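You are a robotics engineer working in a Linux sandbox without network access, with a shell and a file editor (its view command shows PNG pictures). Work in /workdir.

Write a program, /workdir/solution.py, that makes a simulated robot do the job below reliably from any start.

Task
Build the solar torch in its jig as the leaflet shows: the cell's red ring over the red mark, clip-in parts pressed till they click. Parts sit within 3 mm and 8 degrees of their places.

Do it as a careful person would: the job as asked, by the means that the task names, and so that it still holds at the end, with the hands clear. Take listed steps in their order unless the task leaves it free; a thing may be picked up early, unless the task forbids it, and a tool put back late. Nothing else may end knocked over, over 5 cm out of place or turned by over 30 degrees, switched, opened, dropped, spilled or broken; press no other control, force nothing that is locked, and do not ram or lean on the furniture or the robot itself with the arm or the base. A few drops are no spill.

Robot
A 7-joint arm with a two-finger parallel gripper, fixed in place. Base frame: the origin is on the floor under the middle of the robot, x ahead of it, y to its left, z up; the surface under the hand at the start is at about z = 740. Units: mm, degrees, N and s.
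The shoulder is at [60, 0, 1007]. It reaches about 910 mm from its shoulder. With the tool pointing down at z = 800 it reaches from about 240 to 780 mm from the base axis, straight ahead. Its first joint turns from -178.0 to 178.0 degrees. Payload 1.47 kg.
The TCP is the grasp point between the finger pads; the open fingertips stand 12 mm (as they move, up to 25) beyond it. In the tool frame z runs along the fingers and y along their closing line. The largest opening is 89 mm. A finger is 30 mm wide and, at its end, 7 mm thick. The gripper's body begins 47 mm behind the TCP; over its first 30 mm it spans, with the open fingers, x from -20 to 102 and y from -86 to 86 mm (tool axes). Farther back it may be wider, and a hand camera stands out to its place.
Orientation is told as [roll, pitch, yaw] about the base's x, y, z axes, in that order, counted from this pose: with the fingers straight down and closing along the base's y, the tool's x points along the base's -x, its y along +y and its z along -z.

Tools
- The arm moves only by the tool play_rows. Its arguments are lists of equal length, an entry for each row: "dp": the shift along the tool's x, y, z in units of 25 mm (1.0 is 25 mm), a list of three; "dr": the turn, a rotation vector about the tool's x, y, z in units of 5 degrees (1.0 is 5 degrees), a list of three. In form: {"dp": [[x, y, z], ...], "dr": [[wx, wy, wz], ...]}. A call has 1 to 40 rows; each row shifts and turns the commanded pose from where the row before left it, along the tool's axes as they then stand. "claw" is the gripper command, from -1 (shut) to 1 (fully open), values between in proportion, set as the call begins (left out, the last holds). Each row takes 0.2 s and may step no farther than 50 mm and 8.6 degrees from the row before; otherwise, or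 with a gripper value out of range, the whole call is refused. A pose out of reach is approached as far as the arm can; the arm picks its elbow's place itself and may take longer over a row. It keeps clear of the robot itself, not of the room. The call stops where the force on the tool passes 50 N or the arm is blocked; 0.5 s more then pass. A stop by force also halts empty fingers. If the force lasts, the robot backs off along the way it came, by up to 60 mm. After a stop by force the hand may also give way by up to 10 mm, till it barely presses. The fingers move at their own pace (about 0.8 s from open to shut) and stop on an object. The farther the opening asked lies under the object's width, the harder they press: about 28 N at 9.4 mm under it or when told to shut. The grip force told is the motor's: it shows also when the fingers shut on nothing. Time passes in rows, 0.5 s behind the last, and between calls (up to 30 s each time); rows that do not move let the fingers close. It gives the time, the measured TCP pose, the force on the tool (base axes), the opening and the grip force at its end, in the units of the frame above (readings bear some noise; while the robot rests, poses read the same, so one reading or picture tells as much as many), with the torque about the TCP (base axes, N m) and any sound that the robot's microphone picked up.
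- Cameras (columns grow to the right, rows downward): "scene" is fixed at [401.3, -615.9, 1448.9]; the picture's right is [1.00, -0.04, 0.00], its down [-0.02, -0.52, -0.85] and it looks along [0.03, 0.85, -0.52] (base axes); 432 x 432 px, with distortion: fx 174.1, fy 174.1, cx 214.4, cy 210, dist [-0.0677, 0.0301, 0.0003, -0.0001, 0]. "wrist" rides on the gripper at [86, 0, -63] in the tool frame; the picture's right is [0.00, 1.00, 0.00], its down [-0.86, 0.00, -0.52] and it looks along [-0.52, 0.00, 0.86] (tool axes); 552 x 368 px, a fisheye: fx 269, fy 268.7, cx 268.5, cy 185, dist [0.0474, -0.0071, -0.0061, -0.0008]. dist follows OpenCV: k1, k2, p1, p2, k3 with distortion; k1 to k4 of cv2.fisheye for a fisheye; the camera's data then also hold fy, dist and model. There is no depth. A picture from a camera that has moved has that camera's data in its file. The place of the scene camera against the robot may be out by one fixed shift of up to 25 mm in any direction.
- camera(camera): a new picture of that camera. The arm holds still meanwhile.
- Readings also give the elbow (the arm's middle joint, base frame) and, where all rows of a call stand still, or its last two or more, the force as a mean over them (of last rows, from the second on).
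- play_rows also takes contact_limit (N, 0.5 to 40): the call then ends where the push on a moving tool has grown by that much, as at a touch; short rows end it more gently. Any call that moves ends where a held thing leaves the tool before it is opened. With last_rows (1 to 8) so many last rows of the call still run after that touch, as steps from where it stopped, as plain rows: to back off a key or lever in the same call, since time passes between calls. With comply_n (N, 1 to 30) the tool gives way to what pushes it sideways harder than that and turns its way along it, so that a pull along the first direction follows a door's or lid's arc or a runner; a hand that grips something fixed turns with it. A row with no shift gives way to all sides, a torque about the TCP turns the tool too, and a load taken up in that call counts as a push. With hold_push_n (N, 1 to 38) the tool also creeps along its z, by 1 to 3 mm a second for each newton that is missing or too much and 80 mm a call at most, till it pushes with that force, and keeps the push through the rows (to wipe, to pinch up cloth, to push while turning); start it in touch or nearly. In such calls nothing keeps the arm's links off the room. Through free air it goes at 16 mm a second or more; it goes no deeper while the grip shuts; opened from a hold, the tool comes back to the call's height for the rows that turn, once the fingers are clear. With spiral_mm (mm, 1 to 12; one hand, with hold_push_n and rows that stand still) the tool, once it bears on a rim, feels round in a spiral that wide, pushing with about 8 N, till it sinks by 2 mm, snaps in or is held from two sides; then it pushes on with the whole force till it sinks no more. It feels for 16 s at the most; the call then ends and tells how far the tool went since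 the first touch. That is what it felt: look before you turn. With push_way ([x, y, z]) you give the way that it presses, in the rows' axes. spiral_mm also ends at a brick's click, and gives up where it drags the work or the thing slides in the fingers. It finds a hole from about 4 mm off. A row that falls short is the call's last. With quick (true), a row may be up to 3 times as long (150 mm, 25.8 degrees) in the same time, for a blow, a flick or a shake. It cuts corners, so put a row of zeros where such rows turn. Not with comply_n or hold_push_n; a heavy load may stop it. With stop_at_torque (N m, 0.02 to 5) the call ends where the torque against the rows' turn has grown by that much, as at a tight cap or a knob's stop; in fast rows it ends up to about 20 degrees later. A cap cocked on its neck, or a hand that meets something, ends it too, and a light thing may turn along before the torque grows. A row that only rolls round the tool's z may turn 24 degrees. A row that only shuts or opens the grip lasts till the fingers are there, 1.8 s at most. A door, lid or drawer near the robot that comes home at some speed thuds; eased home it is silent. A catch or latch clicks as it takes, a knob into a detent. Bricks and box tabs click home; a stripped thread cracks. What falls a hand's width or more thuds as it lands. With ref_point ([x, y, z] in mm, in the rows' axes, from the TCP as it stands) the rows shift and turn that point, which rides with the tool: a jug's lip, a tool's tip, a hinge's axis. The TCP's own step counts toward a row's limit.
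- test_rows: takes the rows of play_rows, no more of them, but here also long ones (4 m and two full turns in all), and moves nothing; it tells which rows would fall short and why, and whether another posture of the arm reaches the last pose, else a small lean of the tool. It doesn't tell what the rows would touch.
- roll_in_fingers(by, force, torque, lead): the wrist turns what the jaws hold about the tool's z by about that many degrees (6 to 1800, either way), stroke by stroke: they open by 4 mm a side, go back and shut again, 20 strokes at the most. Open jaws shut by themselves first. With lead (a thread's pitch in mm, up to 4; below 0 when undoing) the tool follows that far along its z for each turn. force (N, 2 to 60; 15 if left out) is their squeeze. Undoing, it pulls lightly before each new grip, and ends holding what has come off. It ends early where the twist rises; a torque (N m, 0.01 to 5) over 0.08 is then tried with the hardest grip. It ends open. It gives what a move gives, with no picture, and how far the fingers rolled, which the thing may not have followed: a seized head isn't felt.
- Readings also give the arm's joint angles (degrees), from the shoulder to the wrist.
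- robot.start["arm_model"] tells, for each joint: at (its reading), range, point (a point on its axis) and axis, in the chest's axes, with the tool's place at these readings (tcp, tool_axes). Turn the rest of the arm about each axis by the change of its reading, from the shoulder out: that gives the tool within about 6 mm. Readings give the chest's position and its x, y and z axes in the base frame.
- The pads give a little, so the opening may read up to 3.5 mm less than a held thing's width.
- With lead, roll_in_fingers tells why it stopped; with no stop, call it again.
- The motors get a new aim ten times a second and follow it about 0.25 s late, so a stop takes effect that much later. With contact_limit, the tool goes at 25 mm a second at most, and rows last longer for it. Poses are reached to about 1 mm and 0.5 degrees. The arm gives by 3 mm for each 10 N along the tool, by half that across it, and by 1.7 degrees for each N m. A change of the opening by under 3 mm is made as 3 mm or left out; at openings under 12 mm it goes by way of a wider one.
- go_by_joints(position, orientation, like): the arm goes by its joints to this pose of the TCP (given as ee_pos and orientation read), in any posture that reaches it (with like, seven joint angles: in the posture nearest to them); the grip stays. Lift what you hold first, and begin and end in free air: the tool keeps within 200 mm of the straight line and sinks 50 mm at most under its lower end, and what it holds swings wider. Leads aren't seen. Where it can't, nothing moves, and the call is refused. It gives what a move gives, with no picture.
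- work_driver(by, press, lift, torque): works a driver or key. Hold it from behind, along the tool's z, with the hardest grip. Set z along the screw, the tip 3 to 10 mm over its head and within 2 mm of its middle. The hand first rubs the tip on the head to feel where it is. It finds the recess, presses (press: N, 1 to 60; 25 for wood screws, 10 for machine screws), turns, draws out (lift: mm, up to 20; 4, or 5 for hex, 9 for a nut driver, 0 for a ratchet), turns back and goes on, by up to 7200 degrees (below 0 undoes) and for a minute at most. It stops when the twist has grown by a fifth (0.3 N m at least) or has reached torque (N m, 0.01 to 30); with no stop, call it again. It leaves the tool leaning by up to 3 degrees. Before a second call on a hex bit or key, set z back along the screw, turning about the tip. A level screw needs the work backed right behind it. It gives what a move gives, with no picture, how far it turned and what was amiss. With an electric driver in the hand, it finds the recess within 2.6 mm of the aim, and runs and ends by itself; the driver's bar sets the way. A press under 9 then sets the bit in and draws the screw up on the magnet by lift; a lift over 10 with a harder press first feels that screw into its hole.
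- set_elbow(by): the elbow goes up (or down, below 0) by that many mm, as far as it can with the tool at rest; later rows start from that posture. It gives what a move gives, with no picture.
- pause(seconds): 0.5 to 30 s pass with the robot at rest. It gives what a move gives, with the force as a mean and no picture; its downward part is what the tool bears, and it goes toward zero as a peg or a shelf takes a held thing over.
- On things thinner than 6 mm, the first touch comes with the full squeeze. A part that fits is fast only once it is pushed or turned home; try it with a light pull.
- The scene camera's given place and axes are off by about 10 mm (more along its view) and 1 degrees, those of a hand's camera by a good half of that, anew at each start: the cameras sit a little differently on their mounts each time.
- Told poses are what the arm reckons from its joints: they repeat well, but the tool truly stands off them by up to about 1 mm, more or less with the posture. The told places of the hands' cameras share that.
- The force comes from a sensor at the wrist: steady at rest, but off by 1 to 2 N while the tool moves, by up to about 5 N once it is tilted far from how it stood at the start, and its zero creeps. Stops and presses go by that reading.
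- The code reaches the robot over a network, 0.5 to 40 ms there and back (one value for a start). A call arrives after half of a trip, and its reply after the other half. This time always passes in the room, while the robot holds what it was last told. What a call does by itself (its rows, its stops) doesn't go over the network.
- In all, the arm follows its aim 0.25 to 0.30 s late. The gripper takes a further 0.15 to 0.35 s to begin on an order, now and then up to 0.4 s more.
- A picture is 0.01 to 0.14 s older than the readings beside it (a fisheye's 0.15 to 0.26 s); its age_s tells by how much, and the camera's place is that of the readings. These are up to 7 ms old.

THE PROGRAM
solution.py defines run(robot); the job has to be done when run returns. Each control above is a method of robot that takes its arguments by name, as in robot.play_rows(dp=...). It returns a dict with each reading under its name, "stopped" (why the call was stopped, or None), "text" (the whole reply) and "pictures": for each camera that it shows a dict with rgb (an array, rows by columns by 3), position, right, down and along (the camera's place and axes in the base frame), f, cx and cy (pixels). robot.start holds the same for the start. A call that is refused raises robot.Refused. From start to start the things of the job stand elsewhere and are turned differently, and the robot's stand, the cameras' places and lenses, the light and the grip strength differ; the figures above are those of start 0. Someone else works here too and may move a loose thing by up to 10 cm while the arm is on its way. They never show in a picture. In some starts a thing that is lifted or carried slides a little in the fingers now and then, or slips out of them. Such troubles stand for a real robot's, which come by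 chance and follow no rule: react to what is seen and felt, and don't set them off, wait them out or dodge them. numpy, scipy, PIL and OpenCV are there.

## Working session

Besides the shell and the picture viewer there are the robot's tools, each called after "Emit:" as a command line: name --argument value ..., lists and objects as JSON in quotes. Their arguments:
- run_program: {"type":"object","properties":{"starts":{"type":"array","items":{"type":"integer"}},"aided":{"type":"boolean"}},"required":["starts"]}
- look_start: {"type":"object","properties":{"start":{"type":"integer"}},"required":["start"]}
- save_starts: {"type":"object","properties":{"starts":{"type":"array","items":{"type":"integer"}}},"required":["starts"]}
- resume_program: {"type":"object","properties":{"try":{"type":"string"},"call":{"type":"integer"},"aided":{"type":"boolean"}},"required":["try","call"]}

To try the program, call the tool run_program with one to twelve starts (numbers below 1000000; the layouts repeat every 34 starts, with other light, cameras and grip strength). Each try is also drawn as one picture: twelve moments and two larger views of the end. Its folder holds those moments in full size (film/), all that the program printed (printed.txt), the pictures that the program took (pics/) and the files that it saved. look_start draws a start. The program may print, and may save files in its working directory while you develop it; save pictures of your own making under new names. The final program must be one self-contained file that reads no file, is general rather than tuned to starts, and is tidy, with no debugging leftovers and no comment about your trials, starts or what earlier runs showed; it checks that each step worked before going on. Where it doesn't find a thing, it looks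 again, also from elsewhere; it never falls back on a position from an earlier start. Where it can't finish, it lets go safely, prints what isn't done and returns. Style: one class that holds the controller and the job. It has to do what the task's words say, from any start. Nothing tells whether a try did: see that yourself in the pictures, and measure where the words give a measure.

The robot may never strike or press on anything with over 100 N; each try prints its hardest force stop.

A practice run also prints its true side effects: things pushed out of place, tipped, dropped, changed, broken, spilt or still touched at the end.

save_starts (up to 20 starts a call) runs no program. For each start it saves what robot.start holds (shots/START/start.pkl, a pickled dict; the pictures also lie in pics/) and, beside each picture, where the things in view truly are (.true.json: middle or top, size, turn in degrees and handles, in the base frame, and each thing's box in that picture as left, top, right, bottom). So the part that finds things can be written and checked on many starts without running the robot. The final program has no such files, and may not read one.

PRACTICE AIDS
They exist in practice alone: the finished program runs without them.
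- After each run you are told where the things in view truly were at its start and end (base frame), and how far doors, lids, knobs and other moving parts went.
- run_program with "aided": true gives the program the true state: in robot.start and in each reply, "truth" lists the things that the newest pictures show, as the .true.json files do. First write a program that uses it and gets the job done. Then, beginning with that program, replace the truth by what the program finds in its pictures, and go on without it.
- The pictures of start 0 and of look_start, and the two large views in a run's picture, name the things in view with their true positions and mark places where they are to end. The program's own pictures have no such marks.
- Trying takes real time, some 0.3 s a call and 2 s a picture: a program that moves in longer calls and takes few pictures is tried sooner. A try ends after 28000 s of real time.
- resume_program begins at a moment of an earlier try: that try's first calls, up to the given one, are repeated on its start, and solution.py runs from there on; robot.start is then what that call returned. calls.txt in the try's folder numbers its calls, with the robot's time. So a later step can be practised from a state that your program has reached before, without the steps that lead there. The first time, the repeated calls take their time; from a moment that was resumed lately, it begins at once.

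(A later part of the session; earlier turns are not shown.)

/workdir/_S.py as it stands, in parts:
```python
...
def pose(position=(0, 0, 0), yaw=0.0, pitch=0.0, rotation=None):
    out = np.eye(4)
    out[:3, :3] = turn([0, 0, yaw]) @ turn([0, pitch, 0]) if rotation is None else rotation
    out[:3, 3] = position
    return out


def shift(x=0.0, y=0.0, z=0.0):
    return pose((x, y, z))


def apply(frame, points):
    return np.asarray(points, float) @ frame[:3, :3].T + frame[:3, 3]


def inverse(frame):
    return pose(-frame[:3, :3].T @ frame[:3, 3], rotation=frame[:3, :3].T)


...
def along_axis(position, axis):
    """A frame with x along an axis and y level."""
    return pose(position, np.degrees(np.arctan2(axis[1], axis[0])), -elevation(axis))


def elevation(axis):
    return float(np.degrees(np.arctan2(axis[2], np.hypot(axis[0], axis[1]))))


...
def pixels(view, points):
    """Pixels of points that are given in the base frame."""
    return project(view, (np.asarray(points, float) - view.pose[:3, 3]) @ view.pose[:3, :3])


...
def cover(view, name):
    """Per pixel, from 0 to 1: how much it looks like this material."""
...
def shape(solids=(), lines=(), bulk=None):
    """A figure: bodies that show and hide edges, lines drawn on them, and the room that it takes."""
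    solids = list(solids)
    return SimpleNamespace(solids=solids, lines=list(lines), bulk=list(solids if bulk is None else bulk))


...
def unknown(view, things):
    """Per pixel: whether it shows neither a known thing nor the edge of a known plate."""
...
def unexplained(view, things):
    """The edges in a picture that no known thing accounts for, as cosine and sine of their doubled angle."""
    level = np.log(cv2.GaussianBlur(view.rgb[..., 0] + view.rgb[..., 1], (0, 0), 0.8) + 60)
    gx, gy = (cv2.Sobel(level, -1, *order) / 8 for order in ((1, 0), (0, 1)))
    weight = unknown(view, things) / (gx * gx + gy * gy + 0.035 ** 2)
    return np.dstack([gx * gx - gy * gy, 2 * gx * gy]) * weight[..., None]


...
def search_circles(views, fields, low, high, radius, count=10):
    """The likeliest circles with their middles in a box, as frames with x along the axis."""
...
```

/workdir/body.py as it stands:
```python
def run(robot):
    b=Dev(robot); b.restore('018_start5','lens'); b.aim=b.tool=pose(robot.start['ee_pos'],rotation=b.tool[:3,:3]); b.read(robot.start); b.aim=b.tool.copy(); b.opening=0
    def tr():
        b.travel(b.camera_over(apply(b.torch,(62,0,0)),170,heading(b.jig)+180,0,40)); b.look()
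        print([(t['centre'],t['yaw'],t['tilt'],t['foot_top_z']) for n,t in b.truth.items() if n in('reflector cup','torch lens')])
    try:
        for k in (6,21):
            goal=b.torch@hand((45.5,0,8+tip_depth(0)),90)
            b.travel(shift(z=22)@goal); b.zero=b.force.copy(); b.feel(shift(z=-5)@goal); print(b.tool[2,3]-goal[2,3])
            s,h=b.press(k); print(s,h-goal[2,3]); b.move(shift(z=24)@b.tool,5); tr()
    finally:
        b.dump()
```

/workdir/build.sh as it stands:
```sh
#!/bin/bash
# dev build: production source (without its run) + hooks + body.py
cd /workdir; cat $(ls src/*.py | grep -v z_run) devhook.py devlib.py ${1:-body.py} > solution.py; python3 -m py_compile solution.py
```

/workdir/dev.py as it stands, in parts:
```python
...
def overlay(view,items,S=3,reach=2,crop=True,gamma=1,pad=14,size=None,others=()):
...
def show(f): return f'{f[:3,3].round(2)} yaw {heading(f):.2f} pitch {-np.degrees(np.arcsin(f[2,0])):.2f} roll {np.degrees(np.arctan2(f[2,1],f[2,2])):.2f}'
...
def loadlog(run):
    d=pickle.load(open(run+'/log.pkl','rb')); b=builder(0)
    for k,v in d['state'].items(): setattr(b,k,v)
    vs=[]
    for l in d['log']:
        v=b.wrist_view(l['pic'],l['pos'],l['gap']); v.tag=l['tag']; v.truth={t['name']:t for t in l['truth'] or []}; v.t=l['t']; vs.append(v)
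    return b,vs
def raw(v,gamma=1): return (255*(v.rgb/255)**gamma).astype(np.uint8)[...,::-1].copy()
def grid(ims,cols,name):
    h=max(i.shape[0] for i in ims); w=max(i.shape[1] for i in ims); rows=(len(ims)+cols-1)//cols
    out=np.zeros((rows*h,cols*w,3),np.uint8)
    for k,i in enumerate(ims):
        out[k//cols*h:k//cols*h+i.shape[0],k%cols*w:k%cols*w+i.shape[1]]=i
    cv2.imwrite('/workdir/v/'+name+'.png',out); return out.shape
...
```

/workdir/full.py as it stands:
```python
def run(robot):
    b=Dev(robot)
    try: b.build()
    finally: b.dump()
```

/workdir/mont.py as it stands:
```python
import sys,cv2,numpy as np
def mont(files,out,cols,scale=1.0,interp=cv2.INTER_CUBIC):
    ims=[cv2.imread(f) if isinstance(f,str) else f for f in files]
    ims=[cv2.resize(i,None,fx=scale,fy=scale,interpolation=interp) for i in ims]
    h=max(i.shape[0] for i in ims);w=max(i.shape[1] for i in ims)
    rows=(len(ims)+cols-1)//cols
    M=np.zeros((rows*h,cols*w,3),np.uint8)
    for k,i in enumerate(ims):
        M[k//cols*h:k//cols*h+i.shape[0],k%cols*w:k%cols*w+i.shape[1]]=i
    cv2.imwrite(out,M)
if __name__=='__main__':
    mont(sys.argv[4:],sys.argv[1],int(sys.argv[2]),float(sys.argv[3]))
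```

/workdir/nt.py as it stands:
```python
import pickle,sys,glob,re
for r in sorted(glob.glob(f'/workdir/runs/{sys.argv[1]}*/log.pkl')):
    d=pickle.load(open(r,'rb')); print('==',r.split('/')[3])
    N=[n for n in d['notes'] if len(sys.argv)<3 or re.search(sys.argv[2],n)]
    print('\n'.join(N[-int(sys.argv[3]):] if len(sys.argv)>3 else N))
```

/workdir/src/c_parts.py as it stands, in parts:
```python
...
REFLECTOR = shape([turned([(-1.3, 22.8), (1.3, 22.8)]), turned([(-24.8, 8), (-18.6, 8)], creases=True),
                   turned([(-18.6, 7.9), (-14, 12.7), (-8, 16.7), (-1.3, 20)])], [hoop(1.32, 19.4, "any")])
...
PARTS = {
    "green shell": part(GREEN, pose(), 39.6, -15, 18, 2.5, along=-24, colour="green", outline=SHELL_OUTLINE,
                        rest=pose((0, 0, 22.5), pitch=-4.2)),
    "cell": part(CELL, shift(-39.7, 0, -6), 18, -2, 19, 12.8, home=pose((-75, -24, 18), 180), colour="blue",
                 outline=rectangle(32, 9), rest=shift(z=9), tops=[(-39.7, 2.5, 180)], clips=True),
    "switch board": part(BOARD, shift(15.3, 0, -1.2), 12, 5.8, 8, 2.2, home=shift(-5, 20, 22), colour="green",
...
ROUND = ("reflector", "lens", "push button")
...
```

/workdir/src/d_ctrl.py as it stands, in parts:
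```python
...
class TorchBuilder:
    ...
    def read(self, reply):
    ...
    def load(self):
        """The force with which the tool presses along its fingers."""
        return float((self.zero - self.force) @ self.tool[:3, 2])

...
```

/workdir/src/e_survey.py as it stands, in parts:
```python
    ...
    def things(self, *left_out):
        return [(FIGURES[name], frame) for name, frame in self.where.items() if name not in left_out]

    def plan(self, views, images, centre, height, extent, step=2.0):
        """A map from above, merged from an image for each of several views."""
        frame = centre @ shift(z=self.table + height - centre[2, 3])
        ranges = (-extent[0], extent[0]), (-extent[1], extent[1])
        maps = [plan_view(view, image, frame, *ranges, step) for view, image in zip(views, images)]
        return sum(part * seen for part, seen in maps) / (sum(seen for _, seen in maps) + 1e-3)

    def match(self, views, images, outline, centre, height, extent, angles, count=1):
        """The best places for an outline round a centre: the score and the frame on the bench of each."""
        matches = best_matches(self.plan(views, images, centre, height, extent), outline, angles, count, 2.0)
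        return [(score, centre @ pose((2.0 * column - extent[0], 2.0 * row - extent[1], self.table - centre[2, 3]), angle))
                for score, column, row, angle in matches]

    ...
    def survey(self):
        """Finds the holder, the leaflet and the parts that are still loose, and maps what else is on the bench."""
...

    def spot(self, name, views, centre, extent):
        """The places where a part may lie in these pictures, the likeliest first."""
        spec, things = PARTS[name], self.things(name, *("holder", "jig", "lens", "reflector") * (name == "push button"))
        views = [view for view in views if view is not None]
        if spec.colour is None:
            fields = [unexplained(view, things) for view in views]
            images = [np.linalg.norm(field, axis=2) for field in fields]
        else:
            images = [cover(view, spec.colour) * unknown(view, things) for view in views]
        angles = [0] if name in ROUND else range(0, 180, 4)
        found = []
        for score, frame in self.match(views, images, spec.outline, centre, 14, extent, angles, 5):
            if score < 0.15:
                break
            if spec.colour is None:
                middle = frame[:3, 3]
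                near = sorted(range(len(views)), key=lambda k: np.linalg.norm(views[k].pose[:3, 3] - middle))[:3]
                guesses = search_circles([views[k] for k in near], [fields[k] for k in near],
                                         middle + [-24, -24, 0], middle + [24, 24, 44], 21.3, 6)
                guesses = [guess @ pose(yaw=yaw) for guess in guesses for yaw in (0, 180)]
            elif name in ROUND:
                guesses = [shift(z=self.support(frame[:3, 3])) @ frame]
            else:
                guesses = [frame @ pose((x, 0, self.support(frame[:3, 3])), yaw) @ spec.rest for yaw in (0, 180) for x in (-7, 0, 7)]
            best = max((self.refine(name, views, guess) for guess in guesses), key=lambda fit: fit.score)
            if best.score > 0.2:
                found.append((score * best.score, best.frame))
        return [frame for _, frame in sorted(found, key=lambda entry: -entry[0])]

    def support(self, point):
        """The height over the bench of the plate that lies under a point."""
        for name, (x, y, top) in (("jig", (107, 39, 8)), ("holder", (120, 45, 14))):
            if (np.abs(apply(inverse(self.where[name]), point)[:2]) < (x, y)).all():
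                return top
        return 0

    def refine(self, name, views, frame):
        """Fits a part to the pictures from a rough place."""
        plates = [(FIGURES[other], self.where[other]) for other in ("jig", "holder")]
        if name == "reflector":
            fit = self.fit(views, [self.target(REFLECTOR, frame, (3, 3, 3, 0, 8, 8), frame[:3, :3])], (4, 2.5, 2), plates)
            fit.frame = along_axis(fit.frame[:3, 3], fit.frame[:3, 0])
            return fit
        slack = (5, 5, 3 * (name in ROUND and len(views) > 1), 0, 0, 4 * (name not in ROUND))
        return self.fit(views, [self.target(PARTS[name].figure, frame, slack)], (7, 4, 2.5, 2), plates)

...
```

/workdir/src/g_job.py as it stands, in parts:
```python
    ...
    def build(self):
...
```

```bash
cd /workdir && cat > t1.py <<'E'
from dev import *
ims=[]
for run in ('027_start9','027_start14'):
    b,vs=loadlog('runs/'+run); d=pickle.load(open(f'runs/{run}/log.pkl','rb')); st=d['marks']['survey'][1]
    for k,v in st.items(): setattr(b,k,v)
    t=vs[10].truth['reflector cup']; print(run,t,apply(inverse(b.jig),t['centre']),[show(inverse(b.jig)@f) for f in b.leads['reflector']])
    for i in (9,10,11,3,4):
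        v=vs[i]; v.pose=v.tool@b.mount
        c=pixels(v,np.array([t['centre']]))[0].astype(int); r=60 if i>8 else 80
        im=cv2.getRectSubPix(raw(v,.8),(2*r,2*r),tuple(map(float,c))); ims.append(cv2.resize(im,(330,330),interpolation=cv2.INTER_CUBIC))
    F=[np.linalg.norm(unexplained(v,b.things('reflector')),axis=2) for v in vs[9:12]]
    m=b.plan(vs[9:12],F,b.jig@shift(y=50),14,(340,240)); cv2.imwrite(f'v/m{run[-1]}.png',cv2.resize((m*400).clip(0,255)[::-1].astype(np.uint8),None,fx=2.4,fy=2.4))
grid(ims,5,'a')
a=cv2.imread('v/a.png'); m=np.hstack([cv2.imread('v/m9.png'),cv2.imread('v/m4.png')]); cv2.imwrite('v/a.png',np.vstack([a,np.pad(m,((0,0),(0,a.shape[1]-m.shape[1]),(0,0)))]))
E
python3 t1.py
```

```text
Traceback (most recent call last):
  File "/workdir/t1.py", line 1, in <module>
    from dev import *
  File "/workdir/dev.py", line 7, in <module>
    from _S import *
  File "/workdir/_S.py", line 11, in <module>
    from scipy.ndimage import gaussian_filter1d
  File "/workdir/nt.py", line 2, in <module>
    for r in sorted(glob.glob(f'/workdir/runs/{sys.argv[1]}*/log.pkl')):
                                               ~~~~~~~~^^^
IndexError: list index out of range
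```

View /workdir/v/a.png

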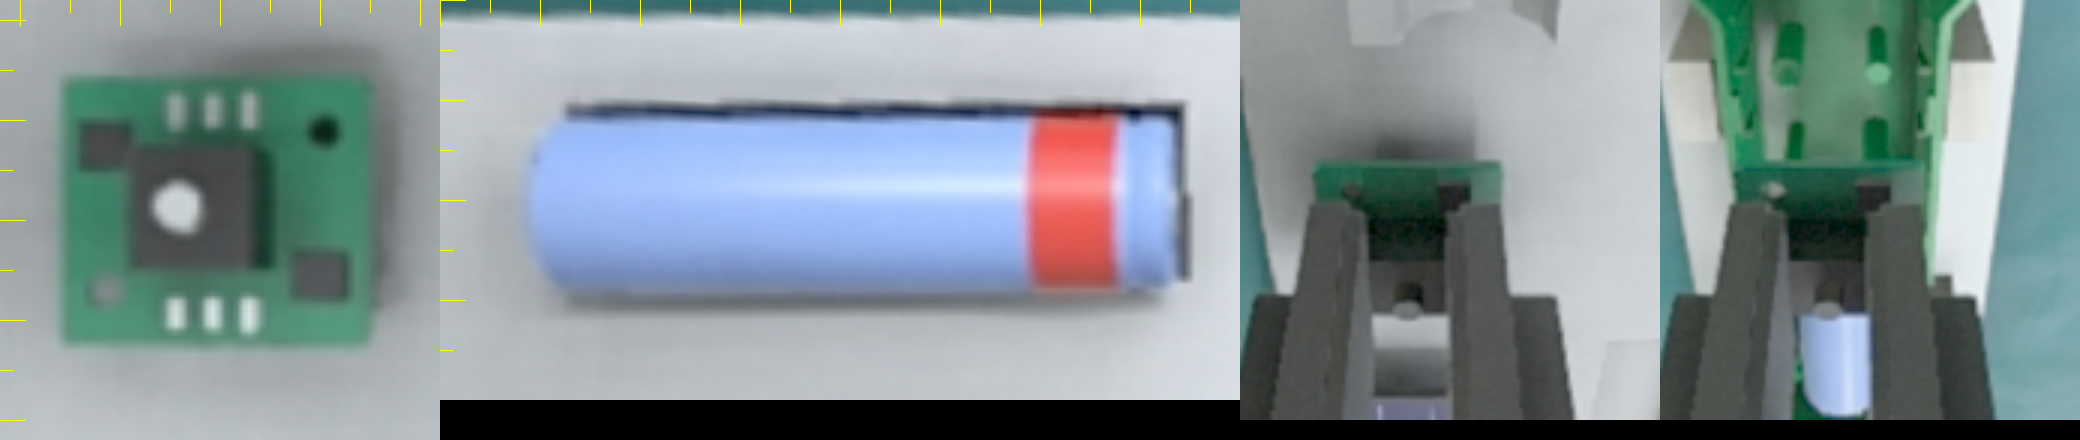

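```bash
cd /workdir && mv nt.py notes.py && rm -rf __pycache__/nt.* && python3 t1.py
```

```text
027_start9 {'name': 'reflector cup', 'centre': [604.0, 28.0, 760.0], 'size': [27.0, 46.0, 46.0], 'yaw': -180.0, 'tilt': 85, 'foot_top_z': [738.0, 782.0]} [50.84 46.8  20.65] ['[296.06  10.31  -3.09] yaw -179.88 pitch 54.70 roll 0.00', '[-304.84  -32.84   15.96] yaw -127.56 pitch 87.00 roll 0.00', '[336.69 124.78  40.02] yaw 89.90 pitch -4.19 roll 0.00', '[297.28  18.53  -9.81] yaw -179.00 pitch 44.65 roll 0.00', '[-333.9    84.63   23.19] yaw 89.73 pitch 4.01 roll 0.00']
027_start14 {'name': 'reflector cup', 'centre': [79.0, -518.0, 761.0], 'size': [27.0, 46.0, 46.0], 'yaw': -5.0, 'tilt': 146, 'foot_top_z': [731.0, 791.0]} [48.57 10.47 20.48] ['[-332.49   82.11   34.68] yaw 90.07 pitch 3.81 roll 0.00', '[307.46 126.25  23.87] yaw 90.25 pitch -5.09 roll 0.00', '[295.23  -0.54  -2.73] yaw 175.96 pitch 45.25 roll 0.00', '[298.1   30.93  -8.66] yaw -177.81 pitch 56.47 roll 0.00', '[-293.87  -28.87   27.24] yaw -156.76 pitch -7.14 roll 0.00']
```

View /workdir/v/a.png

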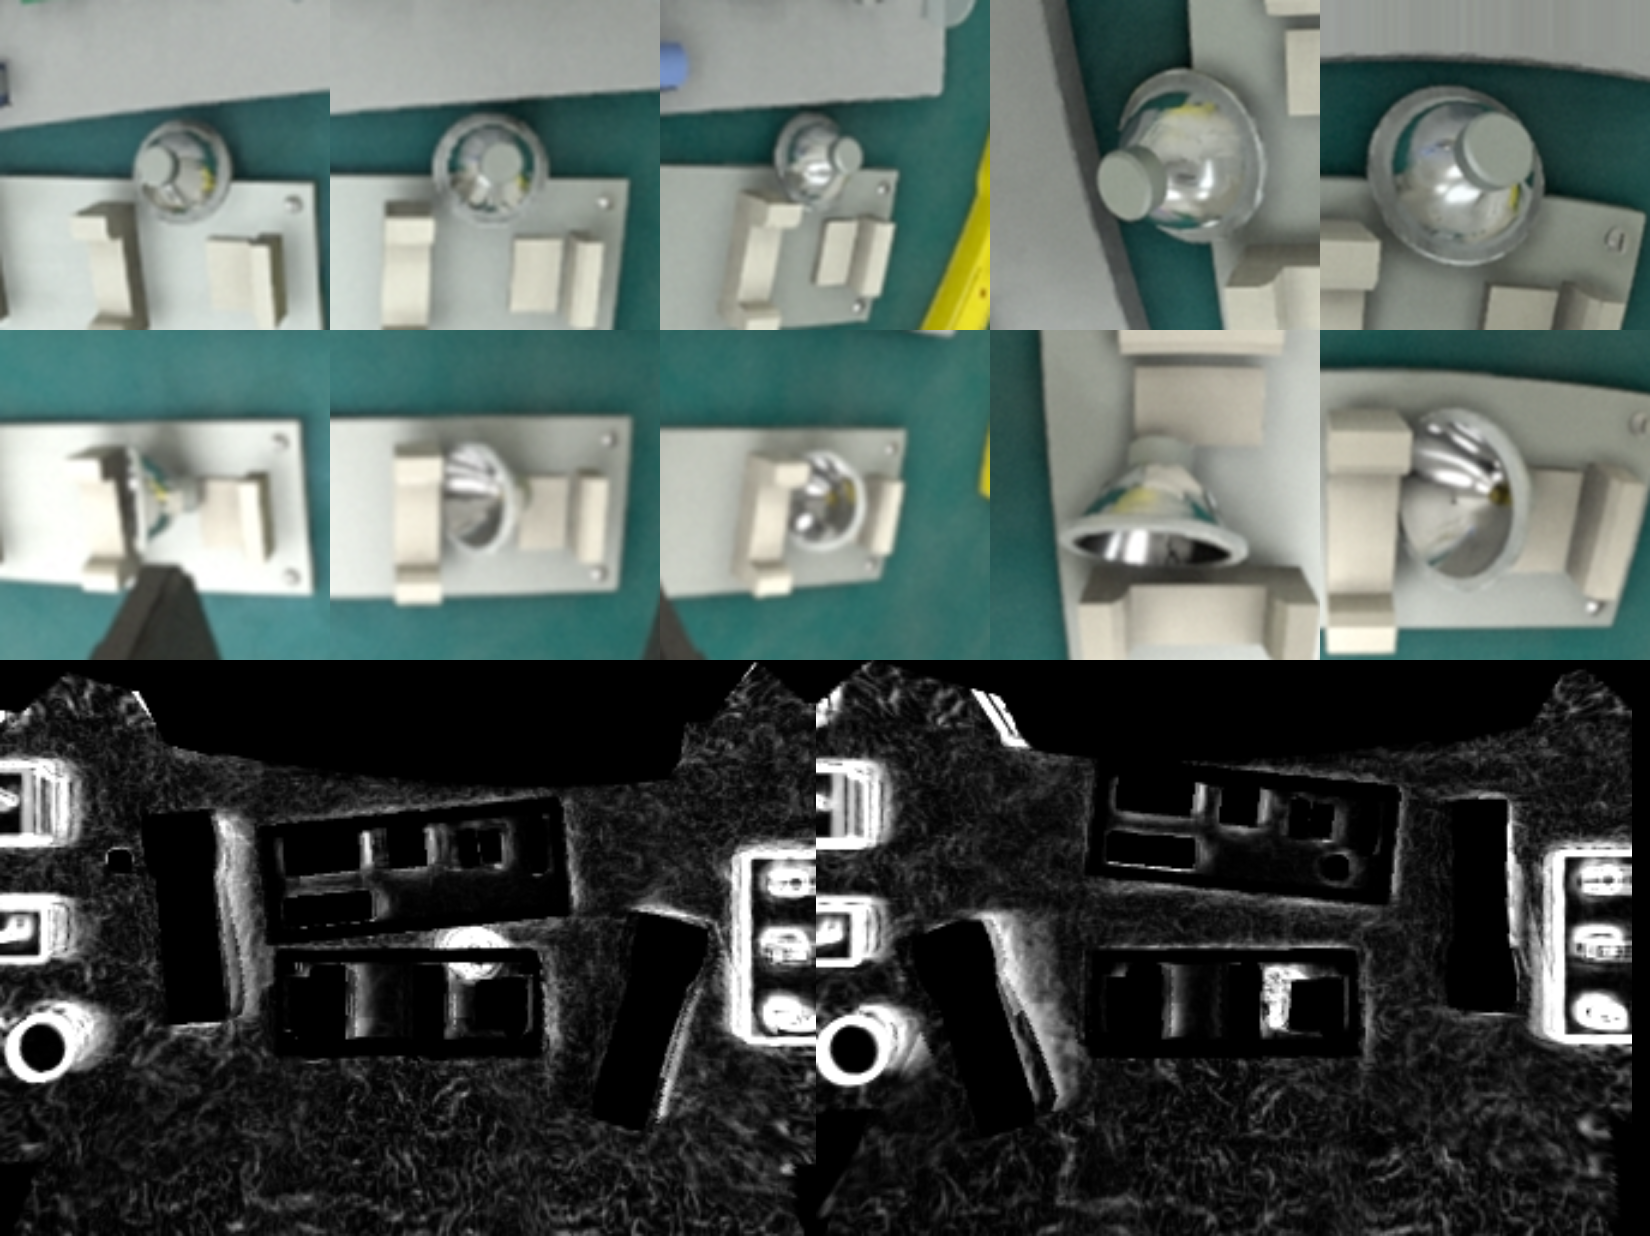

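```bash
cd /workdir && cat > t1.py <<'E'
from dev import *
b,vs=loadlog('runs/027_start14'); d=pickle.load(open('runs/027_start14/log.pkl','rb'))
print([(i,l['n'],l['tag'][:4]) for i,l in enumerate(d['log']) if l['n']>300])
f=b.where['reflector']; print(show(inverse(b.jig)@f))
I=[i for i,l in enumerate(d['log']) if 325<=l['n']<=372]
ims=[overlay(v,[(REFLECTOR,f)],S=3,pad=30,size=(300,300)) for v in vs[-3:]]
ims+=[cv2.resize(raw(vs[i]),(450,300)) for i in I[:5]]
grid(ims,4,'a')
print(vs[-1].truth.get('reflector cup'))
E
python3 t1.py; python3 notes.py 027_start14 lowered | head -30
```

```text
[(35, 302, 'view'), (36, 304, 'view'), (37, 306, 'view'), (38, 308, 'view'), (39, 310, 'view'), (40, 312, 'view'), (41, 314, 'view'), (42, 316, 'view'), (43, 318, 'view'), (44, 320, 'view'), (45, 322, 'view'), (46, 324, 'view'), (47, 326, 'view'), (48, 328, 'view'), (49, 330, 'view'), (50, 344, 'pick'), (51, 350, 'view'), (52, 352, 'view'), (53, 354, 'view'), (54, 356, 'view'), (55, 358, 'view'), (56, 360, 'view'), (57, 362, 'view'), (58, 364, 'view'), (59, 366, 'view'), (60, 368, 'view'), (61, 370, 'view'), (62, 372, 'view')]
[-815.82  119.18   11.28] yaw 6.03 pitch 86.45 roll 0.00
{'name': 'reflector cup', 'centre': [49.0, -555.0, 759.0], 'size': [27.0, 46.0, 46.0], 'yaw': -91.0, 'tilt': 23, 'foot_top_z': [728.0, 790.0]}
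== 027_start14
52 lowered 0 0 (-0.4 -1.4 12.5 y0.2 p0.6 r-0.3) None
58 lowered 1 0 (0.9 -0.2 12.3 y0.2 p0.1 r-0.1) None
62 lowered -1 0 (-0.9 -0.4 12.8 y0.2 p-0.0 r-0.1) None
70 lowered 0 1 (-0.4 0.8 16.8 y-0.1 p0.2 r0.3) None
76 lowered 0 -1 (0.0 -0.7 12.4 y0.1 p-0.1 r0.1) None
82 lowered 2 0 (1.5 -0.3 12.6 y-0.1 p-0.1 r-0.1) None
86 lowered -2 0 (-2.1 0.2 15.7 y0.0 p0.1 r-0.1) None
91 lowered 3 0 (3.2 -0.5 12.6 y-0.1 p-0.0 r0.2) None
95 lowered -3 0 (-3.2 -0.0 13.5 y0.1 p-0.0 r-0.2) None
125 lowered 0 0 (-0.5 -0.6 9.9 y-0.2 p0.5 r-0.1) None
130 lowered 1 0 (0.7 0.1 10.5 y0.1 p-0.2 r0.2) None
137 lowered -1 0 (-1.0 0.5 9.9 y0.0 p-0.2 r0.2) None
145 lowered 0 1 (0.2 1.0 10.2 y0.2 p-0.1 r-0.3) None
153 lowered 0 -1 (-0.5 -0.3 9.9 y0.0 p0.0 r0.0) None
160 lowered 2 0 (2.1 0.2 10.4 y-0.1 p-0.2 r0.1) None
169 lowered -2 0 (-2.0 -0.2 10.0 y0.1 p0.1 r-0.3) None
174 lowered 3 0 (3.7 -0.1 10.3 y0.1 p0.0 r0.1) None
179 lowered -3 0 (-2.5 0.0 9.7 y-0.4 p0.0 r0.0) None
216 lowered 0 0 (-0.4 0.4 8.6 y0.3 p0.1 r0.1) None
221 lowered 1 0 (0.4 -0.4 10.4 y-0.2 p0.3 r-0.1) None
225 lowered -1 0 (-0.8 0.5 0.7 y0.1 p-0.2 r0.0) None
255 lowered 0 0 (0.1 0.1 10.7 y-0.2 p-0.1 r0.1) None
294 lowered 0 0 (0.1 0.4 -0.1 y-0.0 p0.0 r0.2) None
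```

View /workdir/v/a.png

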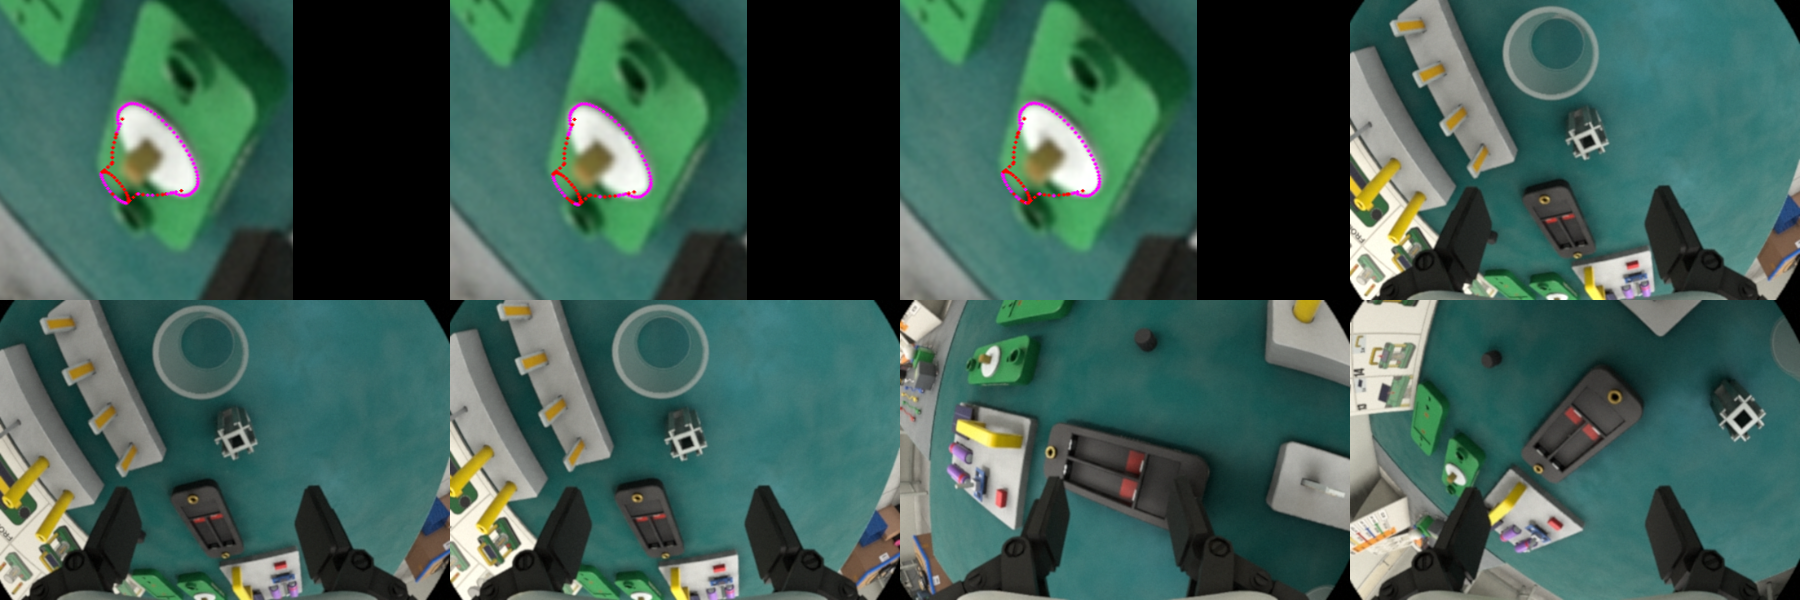

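```bash
cd /workdir
python3 - <<'E'
p='/workdir/src/e_survey.py'; s=open(p).read()
a=s.index('    def spot(self, name'); z=s.index('    def support(self')
s=s[:a]+'''    def spot(self, name, views, centre, extent):
        """The places where a part may lie in these pictures, the likeliest first."""
        spec = PARTS[name]
        things = self.things(name, *("holder", "jig", "lens", "reflector") * (name == "push button"))
        if spec.colour is None:
            fields = [unexplained(view, things) for view in views]
            images = [np.linalg.norm(field, axis=2) for field in fields]
        else:
            images = [cover(view, spec.colour) * unknown(view, things) for view in views]
        angles = [0] if name in ROUND else range(0, 180, 4)
        blobs = [(score * self.belonging(frame), frame)
                 for score, frame in self.match(views, images, spec.outline, centre, 14, extent, angles, 24)]
        found = []
        for score, frame in sorted(blobs, key=lambda blob: -blob[0])[:4]:
            if score < 0.08:
                break
            if spec.colour is None:
                middle = frame[:3, 3]
                near = sorted(range(len(views)), key=lambda k: np.linalg.norm(views[k].pose[:3, 3] - middle))[:3]
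                guesses = search_circles([views[k] for k in near], [fields[k] for k in near],
                                         middle + [-24, -24, 0], middle + [24, 24, 44], 21.3, 6)
                guesses = [guess @ pose(yaw=yaw) for guess in guesses for yaw in (0, 180)]
            elif name in ROUND:
                guesses = [shift(z=self.support(frame[:3, 3])) @ frame]
            else:
                guesses = [frame @ pose((x, 0, self.support(frame[:3, 3])), yaw) @ spec.rest
                           for yaw in (0, 180) for x in (-7, 0, 7)]
            best = max((self.refine(name, views, guess) for guess in guesses), key=lambda fit: fit.score)
            found.append((np.sqrt(score) * best.score * self.belonging(best.frame), best.frame))
        return [frame for score, frame in sorted(found, key=lambda entry: -entry[0]) if score > 0.03]

    def belonging(self, frame):
        """From 0 to 1: how far a place belongs to this kit and not to its neighbours on the bench."""
        x, y, _ = apply(inverse(self.jig), frame[:3, 3])
        return np.interp(abs(x), (262, 290, 360), (1, 0.3, 0)) * (-230 < y < 250)

'''+s[z:]
s=s.replace('''            fit.frame = along_axis(fit.frame[:3, 3], fit.frame[:3, 0])
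''','''            fit.frame = along_axis(fit.frame[:3, 3], fit.frame[:3, 0])
            lowest = min(apply(fit.frame, body.corners)[:, 2].min() for body in REFLECTOR.bulk) - self.table
            fit.score *= np.interp(lowest, (-10, -4, 16, 40), (0, 1, 1, 0))
''')
open(p,'w').write(s)
E
cat > t1.py <<'E'
from dev import *
import time
from multiprocessing import Pool
def one(run):
    b,vs=loadlog(run); b.where={}; b.done=[]; b.taken=set(); b.leads={}
    b.overview=lambda: vs[9:12]
    t0=time.time(); b.survey(); dt=time.time()-t0
    t=[v.truth['reflector cup'] for v in vs[:12] if 'reflector cup' in v.truth][0]; c=np.array(t['centre'])
    o=f"{run[5:]} {dt:.0f}s {apply(inverse(b.jig),c).round()} leads {[round(np.linalg.norm(apply(f,(-12,0,0))-c)) for f in b.leads['reflector']]}"
    V=[v for v in vs[12:] if 'refl' in v.tag]
    if V:
        f=b.spot('reflector',V,b.leads['reflector'][0]@pose(rotation=b.leads['reflector'][0][:3,:3].T),(60,60))
        fit=b.refine('reflector',V,f[0]); o+=f' close n{len(V)} {fit.score:.2f} err {np.linalg.norm(apply(fit.frame,(-12,0,0))-c):.1f} el {elevation(fit.frame[:3,0]):.0f}'
    return o
runs=sorted(glob.glob('runs/01[01]_start*'))+['runs/027_start9','runs/027_start14']
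print(os.cpu_count(),[v.tag for v in loadlog(runs[4])[1][12:]])
cv2.setNumThreads(1)
with Pool(4) as p: print('\n'.join(p.map(one,runs)))
E
OMP_NUM_THREADS=1 OPENBLAS_NUM_THREADS=1 python3 t1.py
```

```text
2 ['green torch shell', 'yellow torch shell', 'holder', 'reflector cup', 'reflector cup', 'reflector cup', 'push button', 'push button']multiprocessing.pool.RemoteTraceback: 
"""
Traceback (most recent call last):
  File "/workdir/t1.py", line 13, in one
    fit=b.refine('reflector',V,f[0]); o+=f' close n{len(V)} {fit.score:.2f} err {np.linalg.norm(apply(fit.frame,(-12,0,0))-c):.1f} el {elevation(fit.frame[:3,0]):.0f}'
                               ~^^^
IndexError: list index out of range
"""

The above exception was the direct cause of the following exception:

Traceback (most recent call last):
  File "/workdir/t1.py", line 18, in <module>
    with Pool(4) as p: print('\n'.join(p.map(one,runs)))
                                       ~~~~~^^^^^^^^^^
IndexError: list index out of range
```

```bash
cd /workdir && sed -i 's/Pool(4)/Pool(2)/; s/^    if V:/    if V and b.leads["reflector"]:/; s/        fit=b.refine(.reflector.,V,f\[0\]); /        if not f: return o+" NOCLOSE"\n        fit=b.refine("reflector",V,f[0]); /' t1.py && time OMP_NUM_THREADS=1 OPENBLAS_NUM_THREADS=1 python3 t1.py
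```

```text
2 ['green torch shell', 'yellow torch shell', 'holder', 'reflector cup', 'reflector cup', 'reflector cup', 'push button', 'push button']
010_start0 7s [ 5. 87. 22.] leads [2, 295, 334] close n3 0.46 err 3.9 el -1
010_start1 8s [151. 194.  13.] leads [2, 2, 81, 332] close n3 0.88 err 0.9 el 32
010_start33 7s [149. 201.  13.] leads [1, 256, 513] close n3 0.85 err 1.1 el 32
011_start14 7s [49. 11. 21.] leads [0, 355] close n3 0.68 err 0.8 el 32
011_start18 7s [-27.  10.  21.] leads [2, 313, 281, 116] close n3 0.75 err 0.4 el 32
011_start19 7s [228.   3.  13.] leads [3, 427, 536] close n3 0.85 err 0.4 el 32
011_start2 7s [-28.  -4.  21.] leads [1, 279] close n3 0.80 err 0.7 el 32
011_start22 8s [43. 63. 17.] leads [9, 8] close n3 0.29 err 8.3 el -53
011_start25 7s [-31. -18.  21.] leads [275] NOCLOSE
011_start26 7s [ 56. -43.  19.] leads [4, 6, 243] close n3 0.72 err 1.1 el 16
011_start27 7s [120.  71.  22.] leads [1, 1, 172] close n3 0.72 err 1.1 el 1
011_start3 8s [-17. -59.  13.] leads [1, 304, 320] close n3 0.80 err 0.7 el 32
011_start30 8s [-23.  -5.  21.] leads [3, 165, 341, 286] close n3 0.52 err 1.4 el 30
011_start5 7s [-243.   78.   12.] leads [4, 129, 128] close n3 0.84 err 2.5 el 32
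011_start9 7s [51. 47. 21.] leads [3, 207, 365] close n3 0.42 err 5.8 el -62
027_start9 8s [51. 47. 20.] leads [10, 364]
027_start14 8s [49. 10. 20.] leads [3]
real	1m24.430s
user	2m28.498s
sys	0m7.233s
```

```bash
cd /workdir; ls; wc -l src/*.py; cat build.sh; cat full.py; cat devhook.py
```

```text
_S.py
__pycache__
ba.py
body.py
build.sh
dev.py
devhook.py
devlib.py
explib.py
full.py
geo.py
lk.py
meas.py
mont.py
notes.py
pics
refine.py
runs
shots
show.py
solution.py
src
start0
survey_body.txt
t1.py
t2.py
t3.py
tr.py
v
  208 src/a_head.py
  238 src/b_shapes.py
  109 src/c_parts.py
  248 src/d_ctrl.py
  269 src/e_survey.py
  224 src/f_handle.py
  116 src/g_job.py
    4 src/z_run.py
 1416 total
#!/bin/bash
# dev build: production source (without its run) + hooks + body.py
cd /workdir; cat $(ls src/*.py | grep -v z_run) devhook.py devlib.py ${1:-body.py} > solution.py; python3 -m py_compile solution.py
def run(robot):
    b=Dev(robot)
    try: b.build()
    finally: b.dump()


import pickle as _pk, sys as _sys, os as _os
class _Counting:
    def __init__(s,r,n=0): s.r=r; s.n=n; s.start=r.start; s.Refused=r.Refused; s.trace=[]
    def __getattr__(s,k):
        f=getattr(s.r,k)
        def g(**kw):
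            d=f(**kw); s.n+=1
            if k!='camera': s.trace.append((s.n,k,{a:b for a,b in kw.items() if a not in('dp','dr')},{a:b for a,b in d.items() if a not in('pictures','truth')}))
            return d
        return g
class Dev(TorchBuilder):
    log=None
    def __init__(self,robot):
        super().__init__(_Counting(robot)); self.log=[]; self.notes=[]; self.truth={}; self.marks={}
    def look(self):
        d=self.robot.camera(camera="wrist"); p=d["pictures"]["wrist"]
        tag=getattr(self,'tag',None) or '/'.join(_sys._getframe(k).f_code.co_name for k in (2,1))
        self.log.append(dict(tag=tag,pic=p,pos=self.tool[:3,3].copy(),gap=self.gap,truth=d.get('truth'),mount=self.mount.copy(),t=self.reply['time'],n=self.robot.n))
        self.truth={**self.truth,**{t['name']:t for t in d.get('truth') or []}}
        return self.wrist_view(p,self.tool[:3,3],self.gap)
    def state(self):
        import copy
        return copy.deepcopy({k:v for k,v in self.__dict__.items() if k not in('robot','log','marks','reply','views','notes')})
    def mark(self,name):
        self.marks[name]=(self.robot.n,self.state()); print('MARK',name,self.robot.n,'t',self.reply['time'])
    def restore(self,run,name):
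        n,st=_pk.load(open(f'/workdir/runs/{run}/log.pkl','rb'))['marks'][name]
        self.__dict__.update(st); self.robot.n=n
    def note(self,*w):
        self.notes.append(f"{self.robot.n} "+' '.join(str(x) for x in w))
    def attempt(self,step,*a):
        def logged(*a):
            try: return step(*a)
            except Trouble as e: self.note('!!',type(e).__name__,e); raise
        r=super().attempt(logged,*a)
        self.marks[a[0] if a else step.__name__]=(self.robot.n,self.state()); return r
    def say(self,what,ref=None):
        f=self.tool if ref is None else inverse(ref)@self.tool
        y,l=yaw_and_lean(f); extra=[w for w in self.reply['text'].split('\n') if 'heard' in w or 'stopp' in w]
        print(self.robot.n,what,f[:3,3].round(2),'yaw',round(y,2),'lean',l[:2].round(2),'F',(self.force-self.zero).round(1),'gap',self.gap,*extra)
    def dump(self):
        _pk.dump(dict(log=self.log,state=self.state(),marks=self.marks,trace=self.robot.trace,notes=self.notes),open('log.pkl','wb'))
def sh(f): return '(%.1f %.1f %.1f y%.1f p%.1f r%.1f)'%(*f[:3,3],heading(f),-np.degrees(np.arcsin(f[2,0])),np.degrees(np.arctan2(f[2,1],f[2,2])))
np.set_printoptions(suppress=True,precision=2)
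```

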